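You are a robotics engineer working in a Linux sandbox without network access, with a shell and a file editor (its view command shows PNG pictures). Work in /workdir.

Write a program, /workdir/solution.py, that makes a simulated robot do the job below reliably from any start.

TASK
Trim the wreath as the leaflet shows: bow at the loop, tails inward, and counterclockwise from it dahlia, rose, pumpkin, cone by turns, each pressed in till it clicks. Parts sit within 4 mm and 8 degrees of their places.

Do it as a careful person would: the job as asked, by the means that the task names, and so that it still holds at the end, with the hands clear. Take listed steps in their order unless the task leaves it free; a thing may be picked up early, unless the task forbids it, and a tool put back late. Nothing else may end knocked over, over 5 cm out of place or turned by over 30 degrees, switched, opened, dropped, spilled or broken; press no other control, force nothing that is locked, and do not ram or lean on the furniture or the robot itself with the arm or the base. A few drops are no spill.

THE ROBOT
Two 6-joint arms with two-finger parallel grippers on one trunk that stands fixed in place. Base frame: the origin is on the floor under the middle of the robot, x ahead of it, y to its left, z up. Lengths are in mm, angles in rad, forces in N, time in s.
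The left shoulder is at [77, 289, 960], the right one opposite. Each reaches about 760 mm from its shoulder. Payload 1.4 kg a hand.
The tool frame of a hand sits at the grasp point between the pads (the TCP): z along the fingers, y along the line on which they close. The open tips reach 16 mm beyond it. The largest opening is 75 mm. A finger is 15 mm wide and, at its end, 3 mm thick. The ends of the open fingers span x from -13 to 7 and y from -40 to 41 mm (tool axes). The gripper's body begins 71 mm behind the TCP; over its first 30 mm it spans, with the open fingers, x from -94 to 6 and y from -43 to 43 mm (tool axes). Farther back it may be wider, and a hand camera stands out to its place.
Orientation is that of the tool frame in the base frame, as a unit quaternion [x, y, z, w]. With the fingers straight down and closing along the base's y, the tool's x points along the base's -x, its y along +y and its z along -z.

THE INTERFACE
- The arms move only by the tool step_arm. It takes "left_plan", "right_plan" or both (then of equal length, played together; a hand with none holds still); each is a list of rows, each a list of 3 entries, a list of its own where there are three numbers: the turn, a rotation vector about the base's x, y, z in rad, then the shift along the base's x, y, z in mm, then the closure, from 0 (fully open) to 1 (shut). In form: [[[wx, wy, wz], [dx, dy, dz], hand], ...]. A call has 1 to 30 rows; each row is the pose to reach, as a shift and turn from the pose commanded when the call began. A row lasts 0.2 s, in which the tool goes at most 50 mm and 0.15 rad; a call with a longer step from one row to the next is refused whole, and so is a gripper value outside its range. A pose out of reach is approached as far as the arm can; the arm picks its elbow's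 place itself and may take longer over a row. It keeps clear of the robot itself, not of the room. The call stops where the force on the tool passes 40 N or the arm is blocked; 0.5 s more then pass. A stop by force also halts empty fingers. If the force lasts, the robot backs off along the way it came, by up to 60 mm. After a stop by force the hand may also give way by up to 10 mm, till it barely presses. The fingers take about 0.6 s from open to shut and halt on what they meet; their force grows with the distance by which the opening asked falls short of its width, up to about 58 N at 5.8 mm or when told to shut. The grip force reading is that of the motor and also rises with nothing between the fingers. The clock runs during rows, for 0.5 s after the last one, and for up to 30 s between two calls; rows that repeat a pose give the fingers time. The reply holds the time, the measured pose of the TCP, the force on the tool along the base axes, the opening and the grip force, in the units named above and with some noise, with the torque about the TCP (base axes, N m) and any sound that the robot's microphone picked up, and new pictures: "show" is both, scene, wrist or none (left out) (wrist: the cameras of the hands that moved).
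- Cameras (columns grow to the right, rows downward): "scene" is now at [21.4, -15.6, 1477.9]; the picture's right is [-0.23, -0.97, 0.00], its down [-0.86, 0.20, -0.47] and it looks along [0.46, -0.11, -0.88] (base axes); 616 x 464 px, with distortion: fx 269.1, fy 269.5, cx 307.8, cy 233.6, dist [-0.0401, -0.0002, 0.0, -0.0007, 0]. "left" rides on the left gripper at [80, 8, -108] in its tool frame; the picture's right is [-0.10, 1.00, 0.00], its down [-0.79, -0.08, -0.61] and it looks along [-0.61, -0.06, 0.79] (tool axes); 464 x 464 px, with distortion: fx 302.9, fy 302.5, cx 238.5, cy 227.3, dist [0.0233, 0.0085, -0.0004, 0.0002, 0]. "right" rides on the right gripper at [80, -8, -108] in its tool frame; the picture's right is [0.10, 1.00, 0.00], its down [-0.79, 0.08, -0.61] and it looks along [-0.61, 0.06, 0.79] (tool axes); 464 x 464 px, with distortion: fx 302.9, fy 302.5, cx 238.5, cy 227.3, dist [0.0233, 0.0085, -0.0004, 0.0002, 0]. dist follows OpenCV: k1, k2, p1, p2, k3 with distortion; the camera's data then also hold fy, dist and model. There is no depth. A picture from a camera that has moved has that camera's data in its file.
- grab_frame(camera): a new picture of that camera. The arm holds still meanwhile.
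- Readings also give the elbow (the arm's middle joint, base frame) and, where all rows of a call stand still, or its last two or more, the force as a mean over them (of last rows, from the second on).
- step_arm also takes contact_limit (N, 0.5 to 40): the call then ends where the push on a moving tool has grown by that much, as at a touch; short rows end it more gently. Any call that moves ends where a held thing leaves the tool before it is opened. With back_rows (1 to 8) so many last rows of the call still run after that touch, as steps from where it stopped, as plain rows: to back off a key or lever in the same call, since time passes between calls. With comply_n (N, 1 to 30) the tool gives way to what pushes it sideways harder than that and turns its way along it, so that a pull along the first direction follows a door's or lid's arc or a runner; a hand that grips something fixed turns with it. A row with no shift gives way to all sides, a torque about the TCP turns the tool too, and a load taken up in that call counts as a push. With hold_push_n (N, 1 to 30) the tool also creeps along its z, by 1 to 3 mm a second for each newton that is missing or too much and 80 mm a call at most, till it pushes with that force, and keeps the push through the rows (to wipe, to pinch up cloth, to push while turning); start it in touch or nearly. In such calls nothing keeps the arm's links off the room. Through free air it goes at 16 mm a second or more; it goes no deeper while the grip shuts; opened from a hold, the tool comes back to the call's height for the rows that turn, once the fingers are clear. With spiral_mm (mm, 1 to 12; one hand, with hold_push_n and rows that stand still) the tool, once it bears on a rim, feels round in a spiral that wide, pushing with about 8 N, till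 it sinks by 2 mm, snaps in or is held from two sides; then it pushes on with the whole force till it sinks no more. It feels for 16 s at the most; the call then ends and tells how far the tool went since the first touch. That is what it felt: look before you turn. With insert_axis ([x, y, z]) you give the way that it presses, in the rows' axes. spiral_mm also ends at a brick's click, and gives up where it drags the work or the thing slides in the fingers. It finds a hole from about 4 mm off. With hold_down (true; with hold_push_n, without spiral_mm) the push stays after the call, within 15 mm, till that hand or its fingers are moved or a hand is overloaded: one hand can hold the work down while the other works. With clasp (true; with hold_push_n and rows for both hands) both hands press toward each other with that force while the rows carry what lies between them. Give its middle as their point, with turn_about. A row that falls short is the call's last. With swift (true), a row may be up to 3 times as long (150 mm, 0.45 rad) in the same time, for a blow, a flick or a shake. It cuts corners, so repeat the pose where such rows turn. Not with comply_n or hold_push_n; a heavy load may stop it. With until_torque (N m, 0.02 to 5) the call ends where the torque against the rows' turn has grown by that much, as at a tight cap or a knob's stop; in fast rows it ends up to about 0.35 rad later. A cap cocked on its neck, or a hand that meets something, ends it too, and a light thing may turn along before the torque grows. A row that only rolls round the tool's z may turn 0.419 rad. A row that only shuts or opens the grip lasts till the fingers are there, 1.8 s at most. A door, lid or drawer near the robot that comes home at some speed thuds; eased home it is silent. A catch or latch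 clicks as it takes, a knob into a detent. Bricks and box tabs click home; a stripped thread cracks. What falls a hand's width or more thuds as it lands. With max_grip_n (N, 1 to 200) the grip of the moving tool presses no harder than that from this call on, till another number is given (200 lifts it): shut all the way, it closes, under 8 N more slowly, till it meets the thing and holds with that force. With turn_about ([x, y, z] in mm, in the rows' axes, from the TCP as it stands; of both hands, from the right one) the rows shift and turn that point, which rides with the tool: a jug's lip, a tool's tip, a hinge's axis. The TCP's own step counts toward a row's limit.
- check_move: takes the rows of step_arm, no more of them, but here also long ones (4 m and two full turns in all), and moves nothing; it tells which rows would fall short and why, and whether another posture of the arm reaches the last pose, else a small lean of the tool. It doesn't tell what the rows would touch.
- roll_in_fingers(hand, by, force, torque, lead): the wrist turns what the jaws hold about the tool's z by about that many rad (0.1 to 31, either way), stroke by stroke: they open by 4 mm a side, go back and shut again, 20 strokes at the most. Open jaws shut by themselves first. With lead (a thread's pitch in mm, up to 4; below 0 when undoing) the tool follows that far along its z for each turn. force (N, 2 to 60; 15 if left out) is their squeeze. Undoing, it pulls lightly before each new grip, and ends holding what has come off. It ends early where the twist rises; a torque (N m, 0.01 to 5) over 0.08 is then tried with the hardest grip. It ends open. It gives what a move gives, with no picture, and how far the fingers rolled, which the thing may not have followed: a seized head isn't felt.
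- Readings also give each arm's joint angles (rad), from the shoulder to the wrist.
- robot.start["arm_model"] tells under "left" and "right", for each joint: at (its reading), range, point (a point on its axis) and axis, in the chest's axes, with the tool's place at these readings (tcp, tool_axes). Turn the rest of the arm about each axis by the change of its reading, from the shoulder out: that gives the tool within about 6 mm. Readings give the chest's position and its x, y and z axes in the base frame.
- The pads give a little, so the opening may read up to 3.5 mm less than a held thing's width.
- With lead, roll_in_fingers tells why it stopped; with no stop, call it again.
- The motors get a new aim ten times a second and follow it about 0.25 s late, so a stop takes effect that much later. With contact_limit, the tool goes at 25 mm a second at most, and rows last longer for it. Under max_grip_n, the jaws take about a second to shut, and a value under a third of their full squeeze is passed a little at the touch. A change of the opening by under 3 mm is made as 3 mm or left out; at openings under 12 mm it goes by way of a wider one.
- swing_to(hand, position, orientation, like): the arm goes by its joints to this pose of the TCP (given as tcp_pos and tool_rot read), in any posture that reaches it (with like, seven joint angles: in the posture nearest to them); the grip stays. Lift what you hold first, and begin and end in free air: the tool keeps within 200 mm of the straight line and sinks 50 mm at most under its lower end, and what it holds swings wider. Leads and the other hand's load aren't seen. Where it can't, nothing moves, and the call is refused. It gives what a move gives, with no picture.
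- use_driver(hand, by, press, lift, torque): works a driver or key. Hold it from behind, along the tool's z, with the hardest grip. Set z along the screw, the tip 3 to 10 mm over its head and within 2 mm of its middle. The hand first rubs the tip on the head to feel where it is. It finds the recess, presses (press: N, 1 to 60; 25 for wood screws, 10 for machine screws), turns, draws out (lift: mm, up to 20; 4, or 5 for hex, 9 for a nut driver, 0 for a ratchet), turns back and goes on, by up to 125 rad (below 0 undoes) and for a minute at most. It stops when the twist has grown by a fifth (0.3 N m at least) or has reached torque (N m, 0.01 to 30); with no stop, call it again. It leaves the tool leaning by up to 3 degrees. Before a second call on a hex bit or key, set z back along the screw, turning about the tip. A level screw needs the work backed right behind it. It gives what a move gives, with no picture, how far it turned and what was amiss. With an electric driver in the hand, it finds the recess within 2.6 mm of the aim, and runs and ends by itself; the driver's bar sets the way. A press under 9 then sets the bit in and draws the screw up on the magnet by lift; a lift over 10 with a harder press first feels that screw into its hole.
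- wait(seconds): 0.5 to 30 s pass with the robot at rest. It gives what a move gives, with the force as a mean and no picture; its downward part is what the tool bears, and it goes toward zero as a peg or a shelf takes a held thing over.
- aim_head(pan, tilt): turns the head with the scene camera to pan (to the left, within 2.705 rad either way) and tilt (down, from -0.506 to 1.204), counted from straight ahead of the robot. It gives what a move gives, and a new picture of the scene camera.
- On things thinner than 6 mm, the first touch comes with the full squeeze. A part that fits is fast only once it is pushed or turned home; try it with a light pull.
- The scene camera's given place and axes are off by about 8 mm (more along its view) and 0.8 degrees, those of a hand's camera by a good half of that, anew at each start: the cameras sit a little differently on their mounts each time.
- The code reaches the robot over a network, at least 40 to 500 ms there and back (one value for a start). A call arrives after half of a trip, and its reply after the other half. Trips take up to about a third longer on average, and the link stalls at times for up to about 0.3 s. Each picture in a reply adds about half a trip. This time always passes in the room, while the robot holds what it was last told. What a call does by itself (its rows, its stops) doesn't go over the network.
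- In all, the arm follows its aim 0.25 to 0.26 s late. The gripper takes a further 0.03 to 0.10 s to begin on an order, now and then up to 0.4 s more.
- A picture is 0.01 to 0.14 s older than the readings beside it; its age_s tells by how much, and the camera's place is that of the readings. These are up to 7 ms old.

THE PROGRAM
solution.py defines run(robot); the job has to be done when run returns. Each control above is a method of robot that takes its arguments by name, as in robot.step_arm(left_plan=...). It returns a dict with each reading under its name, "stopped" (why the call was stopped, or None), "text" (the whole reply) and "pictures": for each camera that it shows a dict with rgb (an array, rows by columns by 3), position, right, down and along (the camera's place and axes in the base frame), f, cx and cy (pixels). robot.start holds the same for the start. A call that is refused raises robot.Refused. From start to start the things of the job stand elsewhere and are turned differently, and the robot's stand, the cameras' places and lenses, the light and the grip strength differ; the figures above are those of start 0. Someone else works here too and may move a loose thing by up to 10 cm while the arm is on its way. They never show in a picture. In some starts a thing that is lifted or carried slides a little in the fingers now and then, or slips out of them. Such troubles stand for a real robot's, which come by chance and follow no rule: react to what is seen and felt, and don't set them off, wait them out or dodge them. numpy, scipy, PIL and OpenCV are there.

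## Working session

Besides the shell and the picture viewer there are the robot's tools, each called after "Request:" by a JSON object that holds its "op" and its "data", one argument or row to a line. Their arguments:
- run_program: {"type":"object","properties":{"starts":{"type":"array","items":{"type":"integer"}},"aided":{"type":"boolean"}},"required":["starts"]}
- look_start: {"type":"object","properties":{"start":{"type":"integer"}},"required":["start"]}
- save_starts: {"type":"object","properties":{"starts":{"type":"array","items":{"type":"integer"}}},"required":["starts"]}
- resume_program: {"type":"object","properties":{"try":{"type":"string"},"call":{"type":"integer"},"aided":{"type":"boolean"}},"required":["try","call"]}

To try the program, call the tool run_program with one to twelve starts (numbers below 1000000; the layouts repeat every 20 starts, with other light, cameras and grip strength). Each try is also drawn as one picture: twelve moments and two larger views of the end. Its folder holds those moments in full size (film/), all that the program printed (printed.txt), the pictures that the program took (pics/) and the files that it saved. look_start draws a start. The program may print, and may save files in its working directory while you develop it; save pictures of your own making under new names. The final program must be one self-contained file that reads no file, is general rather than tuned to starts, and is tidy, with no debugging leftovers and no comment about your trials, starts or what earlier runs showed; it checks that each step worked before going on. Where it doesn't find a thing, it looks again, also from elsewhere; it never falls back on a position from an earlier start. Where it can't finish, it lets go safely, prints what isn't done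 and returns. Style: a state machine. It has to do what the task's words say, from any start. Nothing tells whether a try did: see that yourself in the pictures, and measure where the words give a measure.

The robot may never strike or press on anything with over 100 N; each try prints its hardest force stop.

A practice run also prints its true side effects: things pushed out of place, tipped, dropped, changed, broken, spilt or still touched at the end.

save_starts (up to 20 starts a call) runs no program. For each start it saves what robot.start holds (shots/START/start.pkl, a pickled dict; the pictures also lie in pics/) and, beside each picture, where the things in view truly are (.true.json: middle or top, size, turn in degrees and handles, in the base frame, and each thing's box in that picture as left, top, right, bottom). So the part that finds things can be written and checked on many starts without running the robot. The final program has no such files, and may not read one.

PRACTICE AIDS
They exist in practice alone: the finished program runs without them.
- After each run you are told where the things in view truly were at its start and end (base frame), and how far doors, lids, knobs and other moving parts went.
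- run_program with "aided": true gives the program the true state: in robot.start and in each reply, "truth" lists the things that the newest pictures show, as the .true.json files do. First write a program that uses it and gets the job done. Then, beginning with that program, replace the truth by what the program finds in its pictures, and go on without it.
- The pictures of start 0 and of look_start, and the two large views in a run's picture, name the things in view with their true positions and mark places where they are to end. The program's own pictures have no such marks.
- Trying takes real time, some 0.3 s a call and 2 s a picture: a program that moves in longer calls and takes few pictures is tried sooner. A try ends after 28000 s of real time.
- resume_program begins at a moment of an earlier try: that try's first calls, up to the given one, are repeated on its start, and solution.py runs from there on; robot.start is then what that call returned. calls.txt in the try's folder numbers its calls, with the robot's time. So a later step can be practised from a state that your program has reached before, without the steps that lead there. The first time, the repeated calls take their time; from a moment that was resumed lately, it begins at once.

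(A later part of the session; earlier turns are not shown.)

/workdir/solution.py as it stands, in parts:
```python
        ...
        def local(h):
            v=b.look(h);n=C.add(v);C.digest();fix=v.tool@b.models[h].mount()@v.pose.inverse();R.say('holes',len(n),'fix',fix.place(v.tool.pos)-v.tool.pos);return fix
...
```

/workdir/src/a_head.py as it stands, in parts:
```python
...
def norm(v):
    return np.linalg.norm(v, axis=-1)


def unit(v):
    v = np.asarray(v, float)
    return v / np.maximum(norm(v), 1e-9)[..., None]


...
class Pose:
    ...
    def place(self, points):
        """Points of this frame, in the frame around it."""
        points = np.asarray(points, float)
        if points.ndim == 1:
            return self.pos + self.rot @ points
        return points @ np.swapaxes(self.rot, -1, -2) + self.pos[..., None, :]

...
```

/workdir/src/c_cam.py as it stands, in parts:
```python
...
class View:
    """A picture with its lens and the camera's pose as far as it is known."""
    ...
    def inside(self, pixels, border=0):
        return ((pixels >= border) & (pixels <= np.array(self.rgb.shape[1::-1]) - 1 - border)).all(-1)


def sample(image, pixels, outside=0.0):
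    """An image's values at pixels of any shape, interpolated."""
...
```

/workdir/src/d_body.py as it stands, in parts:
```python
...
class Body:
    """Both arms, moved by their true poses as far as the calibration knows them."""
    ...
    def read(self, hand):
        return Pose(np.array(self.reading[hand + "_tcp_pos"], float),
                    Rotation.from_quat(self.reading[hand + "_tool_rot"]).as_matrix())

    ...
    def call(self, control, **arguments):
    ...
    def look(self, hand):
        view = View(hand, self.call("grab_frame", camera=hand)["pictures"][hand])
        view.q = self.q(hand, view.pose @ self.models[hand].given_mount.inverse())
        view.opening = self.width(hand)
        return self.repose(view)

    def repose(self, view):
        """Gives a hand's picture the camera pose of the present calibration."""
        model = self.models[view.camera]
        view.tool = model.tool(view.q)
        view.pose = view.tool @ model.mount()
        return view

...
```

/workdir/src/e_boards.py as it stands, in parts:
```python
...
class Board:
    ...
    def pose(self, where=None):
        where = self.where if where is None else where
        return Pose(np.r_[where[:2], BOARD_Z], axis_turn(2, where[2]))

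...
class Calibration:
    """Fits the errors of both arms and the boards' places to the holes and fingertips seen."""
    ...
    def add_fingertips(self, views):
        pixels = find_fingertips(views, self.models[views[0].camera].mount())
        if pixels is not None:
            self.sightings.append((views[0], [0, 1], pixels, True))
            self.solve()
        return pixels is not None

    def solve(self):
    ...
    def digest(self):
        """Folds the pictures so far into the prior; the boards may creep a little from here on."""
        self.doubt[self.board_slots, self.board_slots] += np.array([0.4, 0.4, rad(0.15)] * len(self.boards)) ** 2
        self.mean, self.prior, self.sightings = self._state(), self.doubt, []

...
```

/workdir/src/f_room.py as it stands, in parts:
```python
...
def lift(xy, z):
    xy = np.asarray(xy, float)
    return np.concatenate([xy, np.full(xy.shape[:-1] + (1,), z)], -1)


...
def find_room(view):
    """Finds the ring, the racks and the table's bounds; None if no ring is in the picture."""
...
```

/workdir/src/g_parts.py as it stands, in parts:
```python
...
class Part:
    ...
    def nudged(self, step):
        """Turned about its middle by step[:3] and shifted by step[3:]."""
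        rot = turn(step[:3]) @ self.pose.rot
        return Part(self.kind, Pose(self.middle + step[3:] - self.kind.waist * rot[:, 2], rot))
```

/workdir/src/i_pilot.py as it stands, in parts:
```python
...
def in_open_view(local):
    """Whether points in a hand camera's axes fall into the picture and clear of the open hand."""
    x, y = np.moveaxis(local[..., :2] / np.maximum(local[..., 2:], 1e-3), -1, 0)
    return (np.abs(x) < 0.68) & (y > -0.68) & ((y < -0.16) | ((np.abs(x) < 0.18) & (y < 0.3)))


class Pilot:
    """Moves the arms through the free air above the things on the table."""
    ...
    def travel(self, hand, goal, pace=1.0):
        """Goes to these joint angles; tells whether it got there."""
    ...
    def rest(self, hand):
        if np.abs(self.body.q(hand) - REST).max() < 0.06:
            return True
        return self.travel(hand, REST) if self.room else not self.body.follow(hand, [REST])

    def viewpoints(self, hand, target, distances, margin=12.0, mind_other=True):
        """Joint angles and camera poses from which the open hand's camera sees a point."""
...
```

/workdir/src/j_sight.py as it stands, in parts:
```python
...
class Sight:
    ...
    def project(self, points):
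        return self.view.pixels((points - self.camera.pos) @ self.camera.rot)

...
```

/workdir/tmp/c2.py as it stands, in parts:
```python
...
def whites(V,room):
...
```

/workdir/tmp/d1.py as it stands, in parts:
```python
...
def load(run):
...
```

View /workdir/tmp/m.png

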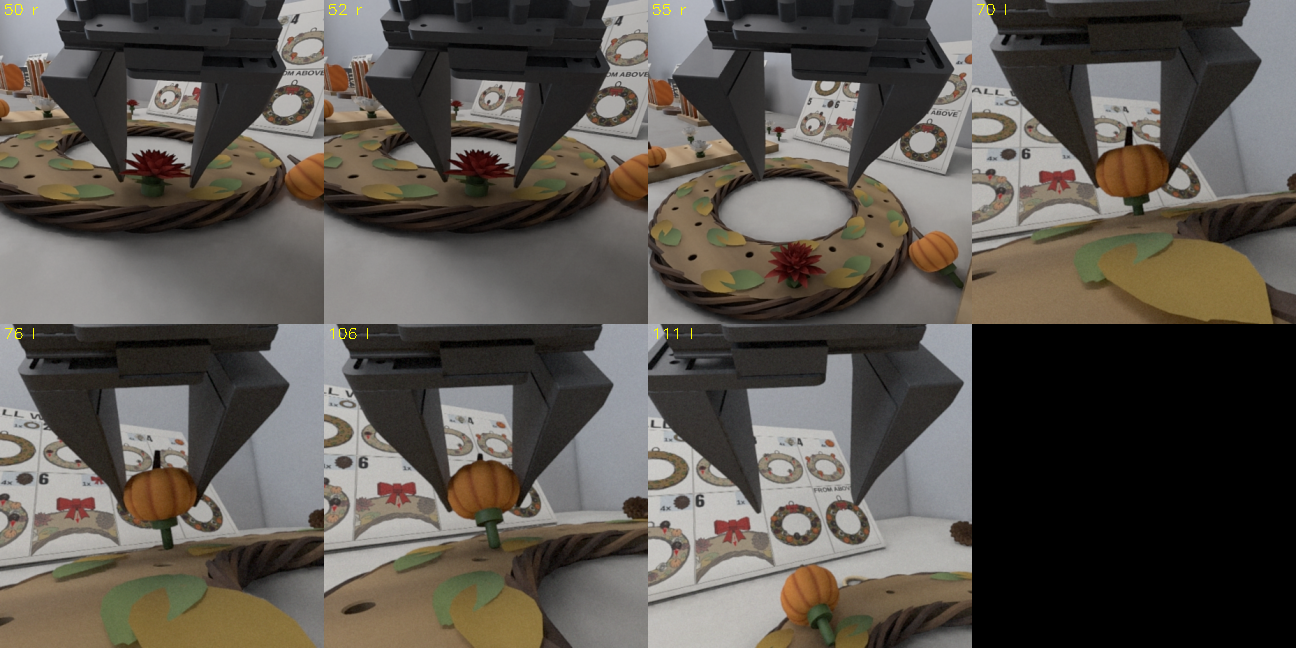

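```bash
cd /workdir; grep -E "PRESS|=====|snap|PECK|relaxed" runs/011_start7/dev.txt | cut -c1-200 | head -50; sed -n '/def run/,$p' runs/011_start7/solution.py | tail -32
```

```text
===== pumpkin
PECK 4 [-0.06  5.17  0.01] [-1.8  0.6  6.7]
PECK 2.5 [-0.34  2.9  -0.1 ] [-1.4  0.8  8.7]
PECK 1.5 [-1.5   1.19  0.18] [-0.5 -0.9  6.6]
PECK -1.5 [-1.42 -1.01  0.17] [-1.6  0.8  7.7]
PECK 0 [-0.03  0.6  -0.02] [-2.2  1.5  7.9]
PRESS 5 [-9.34  5.74  2.73] [ 0.2  1.  -0.9] [1.43 2.44 0.06]
PRESS 8 [-22.28  12.9    0.92] [-0.4 -0.5 -0.3] [3.03 5.12 0.21]
PRESS 12 [-40.43  22.56  -4.27] [-0.3  0.  -0.4] [5.   8.75 0.17]
PRESS 16 [-56.27  30.99 -11.88] [-0.7  0.1 -0.1] [ 6.67 11.84  0.33]
PRESS 20 [-62.04  34.65 -17.58] [ 0.  -0.4  4.1] [ 7.36 12.82  0.41]
PRESS 25 [-61.94  34.67 -18.17] [ 0.6 -0.1 14.8] [ 7.37 12.82  0.32]
relaxed [-58.03  33.11  -8.68] [ 1.2 -0.2 -0.4]
===== dahlia
PECK 3 [-2.76  2.1  -0.55] [-1.6 -0.7  2.9]
PECK 2 [-1.57  1.84 -0.62] [-0.7 -0.8  4.3]
PECK 1 [-0.83 -0.68 -0.52] [-0.3  0.4  4.6]
PECK 0 [-1.03 -0.21 -0.71] [-0.5 -0.9  3.4]
PRESS 5 [-7.28 -4.43  0.36] [0.  0.5 0.5] [-0.75  1.15  0.04]
PRESS 8 [-14.24  -8.18  -0.54] [1.3 0.3 2.4] [-1.41  2.44 -0.  ]
PRESS 12 [-18.01  -9.5   -1.62] [3.1 0.8 3.7] [-1.57  3.12  0.03]
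PRESS 16 [-20.57  -9.92  -2.68] [2.3 0.7 8. ] [-1.36  3.31 -0.04]
PRESS 20 [-22.55  -9.7   -3.75] [ 3.3  0.9 13. ] [-1.04  3.38  0.07]
PRESS 25 [-26.38 -11.25  -6.3 ] [ 2.8  1.8 16.7] [-0.93  3.52  0.08]
relaxed [-17.92  -8.04   8.7 ] [ 1.5  1.1 -1.6]
===== cone
PECK 2 [-0.69  2.77 -0.16] [-0.9 -0.7  1.7]
PECK 0 [-0.05 -0.27 -7.23] [ 0.3 -0.2 -0.1]
PRESS 5 [ -0.33   0.06 -12.92] [0.3 1.4 3.3] [ 0.07 -0.    0.02]
PRESS 8 [ -0.85  -0.08 -13.8 ] [-0.1  0.3  5.9] [ 0.04  0.11 -0.07]
PRESS 12 [ -1.43   0.11 -15.18] [ 1.2  0.2 11.2] [-0.    0.23 -0.23]
PRESS 16 [ -1.87   0.34 -15.77] [ 0.8  0.3 16. ] [ 0.12  0.26 -0.26]
 #145 step_arm right {} 4 [ -9.1  -6.  -11.8] -> [442.5, -27.1, 789.7] F [0.7, 0.3, 18.2] w 40.7 59.4 t 270.1 ['heard: snap']
PRESS 20 [ -1.69   0.35 -17.49] [ 0.7  0.3 18.2] [ 0.16  0.16 -0.33]
PRESS 25 [ -3.12   0.04 -19.14] [ 1.7  0.2 23.9] [ 0.18  0.4  -0.14]
relaxed [ -0.11   1.07 -13.96] [-1.6 -2.   0.5]
===== rose
PECK 2 [-1.99  2.68 -0.27] [-0.9  0.5  3.6]
PECK 0 [-0.82  1.42 -0.68] [-2.1 -0.5  4.3]
PRESS 5 [-6.96  4.07  0.44] [ 0.8 -0.9  1.1] [0.94 1.93 0.58]
PRESS 8 [-12.02   5.35  -0.33] [ 1.8 -0.2  2.4] [1.18 2.88 0.58]
PRESS 12 [-15.77   6.53  -1.29] [ 2.  -1.2  6.3] [1.36 3.43 0.63]
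PRESS 16 [-19.8    7.86  -2.65] [ 3.7 -1.   7.8] [1.53 3.92 0.72]
PRESS 20 [-8.06  5.36  4.76] [ 0.2 -0.6 -0.9] [0.81 0.85 0.9 ]
PRESS 25 [-27.36  10.8   -0.4 ] [ 2.3 -1.4  2.4] [1.61 3.79 1.19]
relaxed [ 88.64 -18.35  84.11] [ 0.1  0.7 -0.1]
        for h,kind,xy,lean,hole,offs in (('left',PUMPKIN,(375,305),20,7,(4,2.5,1.5,-1.5,0)),('right',DAHLIA,(376,-246),30,13,(3,2,1,0)),('right',CONE,(375,-165),10,12,(2,0)),('left',ROSE,(458,306),40,2,(2,0))):
            R.say('=====',kind.name);m=b.models[h];H=C.holes();j=norm(H[:,:2]-xy).argmin()
            part=Pose(H[j]-12*UP,np.eye(3));rot=leaning(outward(h,H[j]),rad(lean));G=Pose(part.place(kind.waist*UP)-rot[:,2]*5,rot)
            P.travel(h,m.joints(G.shifted([0,0,80])));fix=local(h);part=fix@Pose(C.holes()[j]-12*UP,np.eye(3));G=Pose(part.place(kind.waist*UP)-rot[:,2]*5,rot)
            b.straight(h,G,pace=.5);R.say('settle',b.settle(h,G,.8));b.grip(h,0);held=b.tool(h).inverse()@part;R.say('held',held.place(kind.waist*UP));b.look(h)
            held.pos[1]-=held.place(kind.waist*UP)[1]
            b.straight(h,b.tool(h).shifted([0,0,90]),pace=.4);P.loads[h]=Part(kind,held)
            def goal(fix,off):
                p=room.ring.holes()[hole];yaw=outward(h,p)-outward(h,H[j]);return (fix@Pose(p+off,axis_turn(2,yaw)))@held.inverse()
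            P.travel(h,m.joints(goal(Pose(np.zeros(3),np.eye(3)),[0,0,80])));b.straight(h,goal(Pose(np.zeros(3),np.eye(3)),[0,0,12]),pace=.5);fix=local(h)
            def tip(): return (b.tool(h)@held).pos-fix.place(room.ring.holes()[hole])
            for o in offs:
                G=goal(fix,[0,o,2.5]);b.straight(h,G,pace=.3);b.settle(h,G,.6);R.say('above',tip())
                q0=b.q(h);q1=m.joints(b.tool(h).shifted([0,0,-tip()[2]-6]));aim=q1+joint_strain(h,q1,held.pos,-2*UP)
                b.follow(h,[aim],pace=.1,rest=1);R.say('PECK',o,tip(),b.force(h))
                if tip()[2]<-3: break
                b.follow(h,[q0],pace=.2,start=aim)
            b.look(h)
            for F in (5,8,12,16,20,25):
                q1=b.q(h);new=q1+joint_strain(h,q1,held.pos,-F*UP);b.follow(h,[new],pace=.15,start=aim,rest=1);aim=new
                R.say('PRESS',F,tip(),b.force(h),np.degrees(turn_vector(b.tool(h).rot@G.rot.T)))
            b.look(h);b.follow(h,[b.q(h)],pace=.3,start=aim,rest=1);R.say('relaxed',tip(),b.force(h))
            if kind is PUMPKIN:
                aim=b.q(h)
                for F in (3,6):
                    q1=b.q(h);new=q1+joint_strain(h,q1,held.pos,F*UP);b.follow(h,[new],pace=.15,start=aim,rest=1);aim=new;R.say('PULL',F,tip(),b.force(h))
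                b.follow(h,[b.q(h)],pace=.3,start=aim,rest=1)
            b.grip(h,kind.width+16);P.loads[h]=None;b.straight(h,b.tool(h).shifted([0,0,80]),pace=.5);b.look(h);b.grip(h,75);P.rest(h)
        L=Pose(np.array([400.,0,950]),leaning(rad(-70),rad(60)));P.travel('left',b.models['left'].joints(L))
        G=Pose(np.array([400.,-160,950]),leaning(rad(80),rad(75),rad(90)));P.travel('right',b.models['right'].joints(G))
        r=b.call('check_move',right_plan=[[[0,0,0],[0,10.*i,0],0.] for i in range(1,19)]);R.say(r['text'])
    finally: R.save()
```

```bash
cd /workdir
cat > src/k_eyes.py <<'E'
# ---------------------------------------------------------------- looking round

def table_colour(views, ring):
    """The colour that the table inside the ring has in these pictures of one camera."""
    points = lift(ring.where[:2] + np.array(list(itertools.product(range(-40, 41, 20), repeat=2))), TABLE_Z)
    colours = []
    for view in views:
        shown = view.inside(view.project(points), 3) & ((view.camera == "scene") | in_open_view(view.pose.local(points)))
        colours.append(sample(view.rgb, view.project(points))[shown])
    return np.median(np.vstack(colours), 0)


def trued_pose(view, pixels, points):
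    """The pose near the given one from which the head's camera shows these points at these pixels."""
    doubt = np.r_[rad([0.8] * 3), [8.0] * 3]

    def seen(step):
        return view.pixels(view.pose.nudged(step * doubt).local(points)).ravel()
    slopes = np.stack([seen(step) - seen(0 * step) for step in np.eye(6)], 1)
    step = np.linalg.solve(slopes.T @ slopes + np.eye(6), slopes.T @ (pixels.ravel() - seen(np.zeros(6))))
    return view.pose.nudged(step * doubt)


def spread_out(q, count, first):
    """Indices of joint angles that lie far apart, from the first on and in an order that keeps the way short."""
    weighted = q * [1.5, 1.5, 1.5, 1.0, 1.2, 0.6]
    chosen = [first]
    while len(chosen) < min(count, len(q)):
        chosen.append(norm(weighted[:, None] - weighted[chosen]).min(1).argmax())
    tour = [chosen.pop(0)]
    while chosen:
        tour.append(chosen.pop(np.abs(q[chosen] - q[tour[-1]]).max(1).argmin()))
    return tour


def calibration_tour(pilot, hand):
    """Joint angles from which a hand's camera sees the ring from all sides, and the rack on its side."""
    ring = pilot.room.ring
    q, cameras = pilot.viewpoints(hand, ring.pose().pos, [230.0, 290.0, 350.0], margin=35)
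    seen = in_open_view(cameras.local(ring.holes())).sum(1)
    steep = unit(cameras.pos - ring.pose().pos)[:, 2]
    good = (seen >= 8) & (steep > 0.4)
    tour = list(q[good][spread_out(q[good], 7, (seen + 8 * steep)[good].argmax())]) if good.any() else []
    for rack in pilot.room.racks:
        if (rack.where[1] - ring.where[1]) * HANDS[hand] > 0:
            for end in rack.pose().place([[-90.0, 0, 0], [90.0, 0, 0]]):
                q, cameras = pilot.viewpoints(hand, end, [230.0, 290.0], margin=25)
                seen = sum(worth * in_open_view(cameras.local(board.holes())).sum(1) for board, worth in ((rack, 1.3), (ring, 0.3)))
                tour += [q[(seen + 8 * unit(cameras.pos - end)[:, 2]).argmax()]] if len(q) else []
    return tour
E
cat > src/z_job.py <<'E'
# ---------------------------------------------------------------- the job, as a state machine

class Job:
    """Each state is a method that returns the next state, or None at the end."""

    def __init__(self, robot):
        self.body = Body(robot)
        self.pilot = Pilot(self.body)
        self.room = self.calibration = self.scene = None
        self.whites = {}

    def run(self, state):
        while state is not None:
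            checkpoint(self, state)  #dev
            state = state()

    def survey(self):
        for hand in HANDS:
            self.pilot.rest(hand)
        for pan, tilt in ((0.0, 1.0), (0.0, 0.85), (0.25, 1.1), (-0.25, 1.1)):
            self.scene = View("scene", self.body.call("aim_head", pan=pan, tilt=tilt)["pictures"]["scene"])
            self.room = self.pilot.room = find_room(self.scene)
            if self.room is not None:
                return self.calibrate
        return None

    def calibrate(self):
        room = self.room
        self.calibration = Calibration(self.body.models, [room.ring, *room.racks])
        pixels = self.scene.project(self.calibration.holes())
        for hand in HANDS:
            views = []
            for q in calibration_tour(self.pilot, hand):
                if self.pilot.travel(hand, q):
                    views.append(self.body.look(hand))
                    holes = self.calibration.add(views[-1])
                    note("holes", len(holes))  #dev
            tips = self.calibration.add_fingertips(views)
            note("fingertips", tips)  #dev
            self.whites[hand] = table_colour([self.body.repose(view) for view in views], room.ring)
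            self.pilot.rest(hand)
        self.calibration.digest()
        self.scene.pose = trued_pose(self.scene, pixels, self.calibration.holes())
        self.whites["scene"] = table_colour([self.scene], room.ring)
        again = find_room(self.scene) or room
        room.block, room.leaflet, room.wall, room.front = again.block, again.leaflet, again.wall, again.front
        return self.choose

    def choose(self):
        return None


def run(robot):
    job = Job(robot)
    job.run(job.survey)
E
cat > dev/tail.py <<'E'
import sys,pickle,os,time,traceback,io
np.set_printoptions(precision=1,suppress=True,linewidth=200)
class Logged:
    def __init__(s,robot):
        s.robot=robot;s.start=robot.start;s.Refused=robot.Refused;s.n=0;s.f=open('dev.txt','w');s.p=open('log.pk','wb');s.keep('start',{},robot.start);s.clock=0;s.truth=robot.start.get('truth')
    def keep(s,name,k,r):
        r=dict(r);r['pictures']={c:{**p,'rgb':cv2.imencode('.png',np.ascontiguousarray(p['rgb']))[1]} for c,p in (r.get('pictures') or {}).items()}
        pickle.dump((name,k,r),s.p);s.p.flush()
    def say(s,*a): print(*a,file=s.f,flush=True)
    def __getattr__(s,name):
        def f(**k):
            r=getattr(s.robot,name)(**k);s.n+=1;s.keep(name,k,r);s.clock=r.get('clock',s.clock);s.truth=r.get('truth',s.truth)
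            extra=[l for l in r['text'].split('\n') if l and not l.startswith(('left_','right_','chest','head','clock','stops so','right joints','left joints'))]
            h=None if name!='step_arm' else 'left' if 'left_plan' in k else 'right'
            if h: s.say('   #%d'%(s.n+OFFSET),h[0],{a:b for a,b in k.items() if 'plan' not in a} or '',len(k[h+'_plan']),np.array(k[h+'_plan'][-1][1]),'->',np.array(r[h+'_tcp_pos']),'F',np.array(r[h+'_wrist_force']),'w',r[h+'_width'],r[h+'_grasp_force'],'t',r.get('clock'),extra or '')
            else: s.say('   #%d'%(s.n+OFFSET),name,k)
            return r
        return f
def note(*a): LOG.say(*[('%.2f'%x if isinstance(x,float) else x) for x in a])
def checkpoint(job,state):
    note('==',state.__name__,'#%d'%(LOG.n+OFFSET),'t',LOG.clock,'cpu %.0f'%time.process_time())
    if state.__name__ in KEEP:
        robot,job.body.robot=job.body.robot,None;job.body.reading.pop('pictures',None)
        class P(pickle.Pickler):
            def persistent_id(s,o): return o.name if isinstance(o,Kind) else 'class '+o.__name__ if isinstance(o,type) and globals().get(o.__name__) is o and o.__module__==Job.__module__ else None
        P(open('state%d.pk'%(LOG.n+OFFSET),'wb')).dump((job,state.__name__));job.body.robot=robot
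def restore(path):
    class U(pickle.Unpickler):
        def persistent_load(s,i): return globals()[i[6:]] if i.startswith('class ') else next(k for k in KINDS if k.name==i)
    return U(open(path,'rb')).load()
KEEP=('choose','inspect','insert','press_bow')
RESUME=None;OFFSET=0;EXPERIMENT=None
def run(robot):
    global LOG,OFFSET
    LOG=Logged(robot)
    try:
        if RESUME:
            OFFSET=RESUME[1];job,state=restore('/workdir/runs/%s/state%d.pk'%RESUME[:2]);job.body.robot=LOG
            fresh=Job.__new__(Job);fresh.body=job.body
            if len(RESUME)>2: state=RESUME[2]
            if 'upgrade' in globals(): upgrade(job)
        else: job,state=Job(LOG),'survey'
        if EXPERIMENT: EXPERIMENT(job)
        else: job.run(getattr(job,state))
    except Exception:
        LOG.say(traceback.format_exc());print('CRASH',traceback.format_exc()[-600:])
E
cat > dev/build.py <<'E'
"""build.py final | dev [RUN CALL [STATE]] [file.py ...]"""
import glob,sys,re
s='\n\n'.join(open(f).read() for f in sorted(glob.glob('/workdir/src/*.py')))
a=sys.argv[1:]
if a[0]=='final': s=''.join(l for l in s.splitlines(True) if not l.rstrip().endswith('#dev'))
else:
    s+='\n\n'+open('/workdir/dev/tail.py').read()
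    r=[x for x in a[1:] if not x.endswith('.py')]
    if r: s+='\nRESUME=%r\n'%((r[0],int(r[1]),*r[2:]),)
    for x in a[1:]:
        if x.endswith('.py'): s+='\n\n'+open(x).read()
compile(s,'solution','exec');open('/workdir/solution.py','w').write(s)
E
python3 dev/build.py dev; df -h /workdir | tail -1; du -sh runs
```

```text
/dev/vda        252G  2.2G   79G   3% /
687M	runs
```

Request:
{"op": "run_program", "data": {
  "starts": [0,1,2,3,4,5,6,7,8,9],
  "aided": true
}}

```text
start 0: the program ran to its end; ended at 87 s after 41 calls; force stops 0; side effects: none; picture: runs/016_start0/film.png
truly, at the start (base frame, mm): wreath ring middle [431.0, -80.0, 749.0], turned -90.0 degrees; dahlia pick middle [486.0, -563.0, 762.0], turned -58.0 degrees; rose pick middle [358.0, 236.0, 770.0], turned -90.0 degrees; pumpkin pick middle [435.0, -315.0, 776.0], turned -90.0 degrees; cone pick middle [276.0, 282.0, 759.0], turned -78.0 degrees; dahlia pick middle [506.0, 291.0, 762.0], turned -48.0 degrees; rose pick middle [518.0, 156.0, 770.0], turned -90.0 degrees; pumpkin pick middle [336.0, -483.0, 758.0], turned -30.0 degrees; cone pick middle [275.0, -315.0, 781.0], turned -90.0 degrees; dahlia pick middle [545.0, -470.0, 762.0], turned -161.0 degrees; rose pick middle [438.0, 156.0, 770.0], turned -90.0 degrees; pumpkin pick middle [217.0, 149.0, 758.0], turned 118.0 degrees; cone pick middle [599.0, 241.0, 760.0], turned -53.0 degrees; dahlia pick middle [226.0, -475.0, 762.0], turned 166.0 degrees; rose pick middle [358.0, 156.0, 770.0], turned -90.0 degrees; pumpkin pick middle [561.0, -269.0, 762.0], turned 54.0 degrees
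truly, at the end (base frame, mm): wreath ring middle [431.0, -80.0, 749.0], turned -90.0 degrees; dahlia pick middle [486.0, -563.0, 762.0], turned -58.0 degrees; rose pick middle [358.0, 236.0, 770.0], turned -90.0 degrees; pumpkin pick middle [435.0, -315.0, 776.0], turned -90.0 degrees; cone pick middle [276.0, 282.0, 759.0], turned -78.0 degrees; dahlia pick middle [506.0, 291.0, 762.0], turned -48.0 degrees; rose pick middle [518.0, 156.0, 770.0], turned -90.0 degrees; pumpkin pick middle [336.0, -483.0, 758.0], turned -30.0 degrees; cone pick middle [275.0, -315.0, 781.0], turned -90.0 degrees; dahlia pick middle [545.0, -470.0, 762.0], turned -161.0 degrees; rose pick middle [438.0, 156.0, 770.0], turned -90.0 degrees; pumpkin pick middle [217.0, 149.0, 758.0], turned 118.0 degrees; cone pick middle [599.0, 241.0, 760.0], turned -53.0 degrees; dahlia pick middle [226.0, -475.0, 762.0], turned 166.0 degrees; rose pick middle [358.0, 156.0, 770.0], turned -90.0 degrees; pumpkin pick middle [561.0, -269.0, 762.0], turned 54.0 degrees

start 1: the program ran to its end; ended at 96 s after 44 calls; force stops 0; side effects: none; picture: runs/016_start1/film.png
truly, at the start (base frame, mm): wreath ring middle [473.0, 35.0, 749.0], turned -91.0 degrees; dahlia pick middle [452.0, -461.0, 762.0], turned 33.0 degrees; rose pick middle [655.0, 252.0, 764.0], turned -177.0 degrees; pumpkin pick middle [684.0, -238.0, 758.0], turned -134.0 degrees; cone pick middle [261.0, 351.0, 760.0], turned -163.0 degrees; dahlia pick middle [448.0, 416.0, 762.0], turned 9.0 degrees; rose pick middle [568.0, 256.0, 770.0], turned -90.0 degrees; pumpkin pick middle [405.0, -215.0, 776.0], turned -90.0 degrees; cone pick middle [259.0, -227.0, 760.0], turned -134.0 degrees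; pumpkin pick middle [271.0, 296.0, 758.0], turned 92.0 degrees; cone pick middle [731.0, 348.0, 760.0], turned -8.0 degrees; dahlia pick middle [280.0, -338.0, 762.0], turned -32.0 degrees; rose pick middle [408.0, 256.0, 770.0], turned -90.0 degrees; pumpkin pick middle [607.0, -393.0, 758.0], turned -148.0 degrees; cone pick middle [718.0, -367.0, 759.0], turned -161.0 degrees; ribbon bow middle [378.0, -345.0, 760.0], turned -159.0 degrees
truly, at the end (base frame, mm): wreath ring middle [473.0, 35.0, 749.0], turned -91.0 degrees; dahlia pick middle [452.0, -461.0, 762.0], turned 33.0 degrees; rose pick middle [655.0, 252.0, 764.0], turned -177.0 degrees; pumpkin pick middle [684.0, -238.0, 758.0], turned -134.0 degrees; cone pick middle [261.0, 351.0, 760.0], turned -163.0 degrees; dahlia pick middle [448.0, 416.0, 762.0], turned 9.0 degrees; rose pick middle [568.0, 256.0, 770.0], turned -90.0 degrees; pumpkin pick middle [405.0, -215.0, 776.0], turned -90.0 degrees; cone pick middle [259.0, -227.0, 760.0], turned -134.0 degrees; dahlia pick middle [598.0, -282.0, 762.0], turned 96.0 degrees; rose pick middle [639.0, 378.0, 764.0], turned -171.0 degrees; pumpkin pick middle [271.0, 296.0, 758.0], turned 92.0 degrees; cone pick middle [731.0, 348.0, 760.0], turned -8.0 degrees; dahlia pick middle [280.0, -338.0, 762.0], turned -32.0 degrees; rose pick middle [408.0, 256.0, 770.0], turned -90.0 degrees; pumpkin pick middle [607.0, -393.0, 758.0], turned -148.0 degrees

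start 2: the program ran to its end; ended at 83 s after 41 calls; force stops 0; side effects: none; picture: runs/016_start2/film.png
truly, at the start (base frame, mm): wreath ring middle [440.0, 11.0, 749.0], turned -96.0 degrees; dahlia pick middle [254.0, -413.0, 762.0], turned 8.0 degrees; rose pick middle [354.0, 388.0, 764.0], turned 46.0 degrees; pumpkin pick middle [464.0, -453.0, 758.0], turned 165.0 degrees; cone pick middle [239.0, 381.0, 762.0], turned -172.0 degrees; dahlia pick middle [436.0, 334.0, 768.0], turned -90.0 degrees; rose pick middle [504.0, 383.0, 764.0], turned 147.0 degrees; pumpkin pick middle [355.0, -215.0, 776.0], turned -90.0 degrees; cone pick middle [401.0, -466.0, 760.0], turned -31.0 degrees; pumpkin pick middle [275.0, 255.0, 776.0], turned -90.0 degrees; cone pick middle [561.0, 356.0, 760.0], turned 147.0 degrees; dahlia pick middle [267.0, -336.0, 762.0], turned -72.0 degrees; rose pick middle [358.0, 256.0, 770.0], turned -90.0 degrees; pumpkin pick middle [601.0, -262.0, 758.0], turned -98.0 degrees; cone pick middle [649.0, -330.0, 760.0], turned -10.0 degrees; ribbon bow middle [420.0, -341.0, 760.0], turned 106.0 degrees
truly, at the end (base frame, mm): wreath ring middle [440.0, 11.0, 749.0], turned -96.0 degrees; dahlia pick middle [254.0, -413.0, 762.0], turned 8.0 degrees; rose pick middle [354.0, 388.0, 764.0], turned 46.0 degrees; pumpkin pick middle [464.0, -453.0, 758.0], turned 165.0 degrees; cone pick middle [239.0, 381.0, 762.0], turned -172.0 degrees; dahlia pick middle [436.0, 334.0, 768.0], turned -90.0 degrees; rose pick middle [504.0, 383.0, 764.0], turned 147.0 degrees; pumpkin pick middle [355.0, -215.0, 776.0], turned -90.0 degrees; cone pick middle [401.0, -466.0, 760.0], turned -31.0 degrees; dahlia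 pick middle [516.0, -296.0, 768.0], turned -90.0 degrees; rose pick middle [593.0, 255.0, 764.0], turned -43.0 degrees; pumpkin pick middle [275.0, 255.0, 776.0], turned -90.0 degrees; cone pick middle [561.0, 356.0, 760.0], turned 147.0 degrees; dahlia pick middle [267.0, -336.0, 762.0], turned -72.0 degrees; rose pick middle [358.0, 256.0, 770.0], turned -90.0 degrees; pumpkin pick middle [601.0, -262.0, 758.0], turned -98.0 degrees

start 3: the program ran to its end; ended at 85 s after 41 calls; force stops 0; side effects: none; picture: runs/016_start3/film.png
truly, at the start (base frame, mm): wreath ring middle [431.0, 20.0, 749.0], turned -90.0 degrees; dahlia pick middle [343.0, -342.0, 754.0], turned 83.0 degrees; rose pick middle [317.0, 412.0, 751.0], turned -111.0 degrees; cone pick middle [210.0, 319.0, 760.0], turned -146.0 degrees; dahlia pick middle [569.0, 294.0, 762.0], turned 12.0 degrees; rose pick middle [427.0, 416.0, 764.0], turned 178.0 degrees; pumpkin pick middle [343.0, -153.0, 762.0], turned 131.0 degrees; cone pick middle [275.0, -215.0, 781.0], turned -90.0 degrees; dahlia pick middle [564.0, -220.0, 752.0], turned -65.0 degrees; rose pick middle [438.0, 256.0, 770.0], turned -90.0 degrees; pumpkin pick middle [211.0, 262.0, 762.0], turned 103.0 degrees; cone pick middle [557.0, 412.0, 759.0], turned 16.0 degrees; dahlia pick middle [253.0, -389.0, 762.0], turned 53.0 degrees; rose pick middle [358.0, 256.0, 770.0], turned -90.0 degrees; cone pick middle [435.0, -295.0, 781.0], turned -90.0 degrees; ribbon bow middle [366.0, -425.0, 753.0], turned -27.0 degrees
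truly, at the end (base frame, mm): wreath ring middle [431.0, 20.0, 749.0], turned -90.0 degrees; dahlia pick middle [343.0, -342.0, 754.0], turned 83.0 degrees; rose pick middle [317.0, 412.0, 751.0], turned -111.0 degrees; pumpkin pick middle [534.0, -450.0, 758.0], turned -43.0 degrees; cone pick middle [210.0, 319.0, 760.0], turned -146.0 degrees; dahlia pick middle [569.0, 294.0, 762.0], turned 12.0 degrees; rose pick middle [427.0, 416.0, 764.0], turned 178.0 degrees; pumpkin pick middle [343.0, -153.0, 762.0], turned 131.0 degrees; cone pick middle [275.0, -215.0, 781.0], turned -90.0 degrees; dahlia pick middle [564.0, -220.0, 752.0], turned -65.0 degrees; rose pick middle [438.0, 256.0, 770.0], turned -90.0 degrees; pumpkin pick middle [211.0, 262.0, 762.0], turned 103.0 degrees; cone pick middle [557.0, 412.0, 759.0], turned 16.0 degrees; dahlia pick middle [253.0, -389.0, 762.0], turned 53.0 degrees; rose pick middle [358.0, 256.0, 770.0], turned -90.0 degrees; pumpkin pick middle [602.0, -279.0, 758.0], turned 98.0 degrees

start 4: the program ran to its end; ended at 75 s after 41 calls; force stops 0; side effects: none; picture: runs/016_start4/film.png
truly, at the start (base frame, mm): wreath ring middle [482.0, -26.0, 749.0], turned -82.0 degrees; rose pick middle [292.0, 362.0, 764.0], turned 111.0 degrees; pumpkin pick middle [275.0, -400.0, 758.0], turned 14.0 degrees; cone pick middle [482.0, 367.0, 760.0], turned 21.0 degrees; dahlia pick middle [486.0, 284.0, 768.0], turned -90.0 degrees; rose pick middle [581.0, 359.0, 764.0], turned -24.0 degrees; pumpkin pick middle [405.0, -265.0, 776.0], turned -90.0 degrees; cone pick middle [352.0, -415.0, 760.0], turned -111.0 degrees; rose pick middle [642.0, 252.0, 764.0], turned -29.0 degrees; pumpkin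 pick middle [325.0, 205.0, 776.0], turned -90.0 degrees; cone pick middle [565.0, 285.0, 781.0], turned -90.0 degrees; dahlia pick middle [375.0, -466.0, 762.0], turned 180.0 degrees; rose pick middle [408.0, 206.0, 770.0], turned -90.0 degrees; cone pick middle [485.0, -345.0, 781.0], turned -90.0 degrees; ribbon bow middle [476.0, -476.0, 760.0], turned 154.0 degrees; cream pumpkin slat middle [605.0, 613.0, 817.0], turned 0.0 degrees
truly, at the end (base frame, mm): wreath ring middle [482.0, -26.0, 749.0], turned -82.0 degrees; dahlia pick middle [748.0, -344.0, 762.0], turned -44.0 degrees; rose pick middle [292.0, 362.0, 764.0], turned 111.0 degrees; pumpkin pick middle [275.0, -400.0, 758.0], turned 14.0 degrees; cone pick middle [482.0, 367.0, 760.0], turned 21.0 degrees; dahlia pick middle [486.0, 284.0, 768.0], turned -90.0 degrees; rose pick middle [581.0, 359.0, 764.0], turned -24.0 degrees; pumpkin pick middle [405.0, -265.0, 776.0], turned -90.0 degrees; cone pick middle [352.0, -415.0, 760.0], turned -111.0 degrees; dahlia pick middle [566.0, -346.0, 768.0], turned -90.0 degrees; rose pick middle [642.0, 252.0, 764.0], turned -29.0 degrees; pumpkin pick middle [325.0, 205.0, 776.0], turned -90.0 degrees; cone pick middle [565.0, 285.0, 781.0], turned -90.0 degrees; dahlia pick middle [375.0, -466.0, 762.0], turned 180.0 degrees; rose pick middle [408.0, 206.0, 770.0], turned -90.0 degrees; pumpkin pick middle [642.0, -321.0, 758.0], turned 109.0 degrees

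start 5: the program ran to its end; ended at 81 s after 41 calls; force stops 0; side effects: none; picture: runs/016_start5/film.png
truly, at the start (base frame, mm): wreath ring middle [481.0, 20.0, 749.0], turned -90.0 degrees; dahlia pick middle [330.0, -332.0, 762.0], turned 114.0 degrees; rose pick middle [408.0, 336.0, 770.0], turned -90.0 degrees; cone pick middle [272.0, 341.0, 762.0], turned -88.0 degrees; dahlia pick middle [360.0, 414.0, 762.0], turned -88.0 degrees; pumpkin pick middle [465.0, -444.0, 758.0], turned 98.0 degrees; cone pick middle [325.0, -215.0, 781.0], turned -90.0 degrees; dahlia pick middle [566.0, -296.0, 768.0], turned -90.0 degrees; rose pick middle [488.0, 256.0, 770.0], turned -90.0 degrees; pumpkin pick middle [271.0, 236.0, 762.0], turned -145.0 degrees; cone pick middle [687.0, 376.0, 759.0], turned 28.0 degrees; dahlia pick middle [358.0, -419.0, 762.0], turned 140.0 degrees; rose pick middle [583.0, 422.0, 764.0], turned -22.0 degrees; pumpkin pick middle [420.0, -416.0, 759.0], turned -125.0 degrees; cone pick middle [642.0, -197.0, 760.0], turned 126.0 degrees; ribbon bow middle [628.0, -402.0, 753.0], turned 2.0 degrees
truly, at the end (base frame, mm): wreath ring middle [481.0, 20.0, 749.0], turned -90.0 degrees; dahlia pick middle [330.0, -332.0, 762.0], turned 114.0 degrees; rose pick middle [408.0, 336.0, 770.0], turned -90.0 degrees; pumpkin pick middle [746.0, -294.0, 758.0], turned 14.0 degrees; cone pick middle [272.0, 341.0, 762.0], turned -88.0 degrees; dahlia pick middle [360.0, 414.0, 762.0], turned -88.0 degrees; rose pick middle [615.0, 243.0, 764.0], turned 132.0 degrees; pumpkin pick middle [465.0, -444.0, 758.0], turned 98.0 degrees; cone pick middle [325.0, -215.0, 781.0], turned -90.0 degrees; dahlia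 pick middle [566.0, -296.0, 768.0], turned -90.0 degrees; rose pick middle [488.0, 256.0, 770.0], turned -90.0 degrees; pumpkin pick middle [271.0, 236.0, 762.0], turned -145.0 degrees; cone pick middle [687.0, 376.0, 759.0], turned 28.0 degrees; dahlia pick middle [358.0, -419.0, 762.0], turned 140.0 degrees; rose pick middle [583.0, 422.0, 764.0], turned -22.0 degrees; pumpkin pick middle [420.0, -416.0, 759.0], turned -125.0 degrees

start 6: the program ran to its end; ended at 86 s after 41 calls; force stops 0; side effects: none; picture: runs/016_start6/film.png
truly, at the start (base frame, mm): wreath ring middle [428.0, -5.0, 749.0], turned -90.0 degrees; dahlia pick middle [315.0, -380.0, 762.0], turned -55.0 degrees; rose pick middle [236.0, 207.0, 764.0], turned 172.0 degrees; pumpkin pick middle [529.0, -405.0, 758.0], turned 89.0 degrees; cone pick middle [277.0, 356.0, 760.0], turned 65.0 degrees; dahlia pick middle [505.0, 319.0, 762.0], turned -160.0 degrees; rose pick middle [684.0, 212.0, 764.0], turned 32.0 degrees; pumpkin pick middle [590.0, -263.0, 758.0], turned 135.0 degrees; cone pick middle [275.0, -265.0, 781.0], turned -90.0 degrees; dahlia pick middle [564.0, -332.0, 754.0], turned 98.0 degrees; rose pick middle [438.0, 206.0, 770.0], turned -90.0 degrees; pumpkin pick middle [389.0, 398.0, 758.0], turned 66.0 degrees; cone pick middle [587.0, 229.0, 760.0], turned -57.0 degrees; dahlia pick middle [222.0, -380.0, 762.0], turned -27.0 degrees; rose pick middle [358.0, 206.0, 770.0], turned -90.0 degrees; pumpkin pick middle [515.0, -265.0, 776.0], turned -90.0 degrees
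truly, at the end (base frame, mm): wreath ring middle [428.0, -5.0, 749.0], turned -90.0 degrees; dahlia pick middle [315.0, -380.0, 762.0], turned -55.0 degrees; rose pick middle [236.0, 207.0, 764.0], turned 172.0 degrees; pumpkin pick middle [529.0, -405.0, 758.0], turned 89.0 degrees; cone pick middle [277.0, 356.0, 760.0], turned 65.0 degrees; dahlia pick middle [505.0, 319.0, 762.0], turned -160.0 degrees; rose pick middle [684.0, 212.0, 764.0], turned 32.0 degrees; pumpkin pick middle [590.0, -263.0, 758.0], turned 135.0 degrees; cone pick middle [275.0, -265.0, 781.0], turned -90.0 degrees; dahlia pick middle [564.0, -332.0, 754.0], turned 98.0 degrees; rose pick middle [438.0, 206.0, 770.0], turned -90.0 degrees; pumpkin pick middle [389.0, 398.0, 758.0], turned 66.0 degrees; cone pick middle [587.0, 229.0, 760.0], turned -57.0 degrees; dahlia pick middle [222.0, -380.0, 762.0], turned -27.0 degrees; rose pick middle [358.0, 206.0, 770.0], turned -90.0 degrees; pumpkin pick middle [515.0, -265.0, 776.0], turned -90.0 degrees

start 7: the program ran to its end; ended at 83 s after 41 calls; force stops 0; side effects: none; picture: runs/016_start7/film.png
truly, at the start (base frame, mm): wreath ring middle [508.0, 75.0, 749.0], turned -90.0 degrees; dahlia pick middle [486.0, -315.0, 754.0], turned -126.0 degrees; rose pick middle [496.0, 464.0, 764.0], turned 158.0 degrees; pumpkin pick middle [510.0, -114.0, 758.0], turned 20.0 degrees; cone pick middle [357.0, 449.0, 761.0], turned 153.0 degrees; dahlia pick middle [707.0, 362.0, 762.0], turned 65.0 degrees; rose pick middle [737.0, 446.0, 764.0], turned 131.0 degrees; pumpkin pick middle [430.0, -321.0, 758.0], turned 54.0 degrees; cone pick middle [375.0, -165.0, 781.0], turned -90.0 degrees; dahlia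 pick middle [616.0, -246.0, 768.0], turned -90.0 degrees; rose pick middle [538.0, 306.0, 770.0], turned -90.0 degrees; pumpkin pick middle [375.0, 305.0, 776.0], turned -90.0 degrees; cone pick middle [615.0, 385.0, 781.0], turned -90.0 degrees; dahlia pick middle [376.0, -246.0, 768.0], turned -90.0 degrees; rose pick middle [458.0, 306.0, 770.0], turned -90.0 degrees; cone pick middle [744.0, -201.0, 762.0], turned -157.0 degrees
truly, at the end (base frame, mm): wreath ring middle [508.0, 75.0, 749.0], turned -90.0 degrees; dahlia pick middle [486.0, -315.0, 754.0], turned -126.0 degrees; rose pick middle [496.0, 464.0, 764.0], turned 158.0 degrees; pumpkin pick middle [510.0, -114.0, 758.0], turned 20.0 degrees; cone pick middle [357.0, 449.0, 761.0], turned 153.0 degrees; dahlia pick middle [707.0, 362.0, 762.0], turned 65.0 degrees; rose pick middle [737.0, 446.0, 764.0], turned 131.0 degrees; pumpkin pick middle [430.0, -321.0, 758.0], turned 54.0 degrees; cone pick middle [375.0, -165.0, 781.0], turned -90.0 degrees; dahlia pick middle [616.0, -246.0, 768.0], turned -90.0 degrees; rose pick middle [538.0, 306.0, 770.0], turned -90.0 degrees; pumpkin pick middle [375.0, 305.0, 776.0], turned -90.0 degrees; cone pick middle [615.0, 385.0, 781.0], turned -90.0 degrees; dahlia pick middle [376.0, -246.0, 768.0], turned -90.0 degrees; rose pick middle [458.0, 306.0, 770.0], turned -90.0 degrees; pumpkin pick middle [756.0, -313.0, 758.0], turned -47.0 degrees

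start 8: the program ran to its end; ended at 92 s after 43 calls; force stops 0; side effects: none; picture: runs/016_start8/film.png
truly, at the start (base frame, mm): wreath ring middle [498.0, -66.0, 749.0], turned -87.0 degrees; dahlia pick middle [274.0, -294.0, 762.0], turned -12.0 degrees; rose pick middle [437.0, 309.0, 764.0], turned 147.0 degrees; pumpkin pick middle [485.0, -315.0, 776.0], turned -90.0 degrees; cone pick middle [305.0, 302.0, 759.0], turned 71.0 degrees; dahlia pick middle [571.0, 278.0, 753.0], turned -75.0 degrees; rose pick middle [644.0, 179.0, 764.0], turned 54.0 degrees; pumpkin pick middle [405.0, -315.0, 776.0], turned -90.0 degrees; cone pick middle [365.0, -484.0, 760.0], turned 23.0 degrees; dahlia pick middle [485.0, -442.0, 754.0], turned 81.0 degrees; rose pick middle [488.0, 156.0, 770.0], turned -90.0 degrees; pumpkin pick middle [325.0, 155.0, 776.0], turned -90.0 degrees; cone pick middle [709.0, 228.0, 760.0], turned -96.0 degrees; dahlia pick middle [276.0, -393.0, 762.0], turned -40.0 degrees; rose pick middle [408.0, 156.0, 770.0], turned -90.0 degrees; pumpkin pick middle [602.0, -260.0, 762.0], turned 114.0 degrees
truly, at the end (base frame, mm): wreath ring middle [498.0, -66.0, 749.0], turned -87.0 degrees; dahlia pick middle [274.0, -294.0, 762.0], turned -12.0 degrees; rose pick middle [437.0, 309.0, 764.0], turned 147.0 degrees; pumpkin pick middle [485.0, -315.0, 776.0], turned -90.0 degrees; cone pick middle [305.0, 302.0, 759.0], turned 71.0 degrees; dahlia pick middle [571.0, 278.0, 753.0], turned -75.0 degrees; rose pick middle [644.0, 179.0, 764.0], turned 54.0 degrees; pumpkin pick middle [405.0, -315.0, 776.0], turned -90.0 degrees; cone pick middle [365.0, -484.0, 760.0], turned 23.0 degrees; dahlia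 pick middle [485.0, -442.0, 754.0], turned 81.0 degrees; rose pick middle [488.0, 156.0, 770.0], turned -90.0 degrees; pumpkin pick middle [325.0, 155.0, 776.0], turned -90.0 degrees; cone pick middle [709.0, 228.0, 760.0], turned -96.0 degrees; dahlia pick middle [276.0, -393.0, 762.0], turned -40.0 degrees; rose pick middle [408.0, 156.0, 770.0], turned -90.0 degrees; pumpkin pick middle [602.0, -260.0, 762.0], turned 114.0 degrees

start 9: the program ran to its end; ended at 86 s after 41 calls; force stops 0; side effects: none; picture: runs/016_start9/film.png
truly, at the start (base frame, mm): wreath ring middle [508.0, -20.0, 749.0], turned -92.0 degrees; dahlia pick middle [456.0, -346.0, 768.0], turned -90.0 degrees; rose pick middle [329.0, 198.0, 764.0], turned -11.0 degrees; cone pick middle [375.0, 285.0, 781.0], turned -90.0 degrees; dahlia pick middle [536.0, 284.0, 768.0], turned -90.0 degrees; rose pick middle [618.0, 206.0, 770.0], turned -90.0 degrees; pumpkin pick middle [516.0, -222.0, 759.0], turned -108.0 degrees; cone pick middle [387.0, -459.0, 760.0], turned 165.0 degrees; rose pick middle [445.0, 362.0, 764.0], turned 35.0 degrees; pumpkin pick middle [376.0, 366.0, 758.0], turned 58.0 degrees; cone pick middle [615.0, 285.0, 781.0], turned -90.0 degrees; dahlia pick middle [321.0, -350.0, 762.0], turned 82.0 degrees; rose pick middle [752.0, 221.0, 764.0], turned -97.0 degrees; pumpkin pick middle [690.0, -205.0, 758.0], turned 76.0 degrees; cone pick middle [536.0, -387.0, 768.0], turned 54.0 degrees; ribbon bow middle [580.0, -490.0, 760.0], turned -164.0 degrees
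truly, at the end (base frame, mm): wreath ring middle [508.0, -20.0, 749.0], turned -92.0 degrees; dahlia pick middle [456.0, -346.0, 768.0], turned -90.0 degrees; rose pick middle [329.0, 198.0, 764.0], turned -11.0 degrees; pumpkin pick middle [705.0, -421.0, 758.0], turned 180.0 degrees; cone pick middle [375.0, 285.0, 781.0], turned -90.0 degrees; dahlia pick middle [536.0, 284.0, 768.0], turned -90.0 degrees; rose pick middle [618.0, 206.0, 770.0], turned -90.0 degrees; pumpkin pick middle [516.0, -222.0, 759.0], turned -108.0 degrees; cone pick middle [387.0, -459.0, 760.0], turned 165.0 degrees; dahlia pick middle [616.0, -346.0, 768.0], turned -90.0 degrees; rose pick middle [445.0, 362.0, 764.0], turned 35.0 degrees; pumpkin pick middle [376.0, 366.0, 758.0], turned 58.0 degrees; cone pick middle [615.0, 285.0, 781.0], turned -90.0 degrees; dahlia pick middle [321.0, -350.0, 762.0], turned 82.0 degrees; rose pick middle [752.0, 221.0, 764.0], turned -97.0 degrees; pumpkin pick middle [690.0, -205.0, 758.0], turned 76.0 degrees
```

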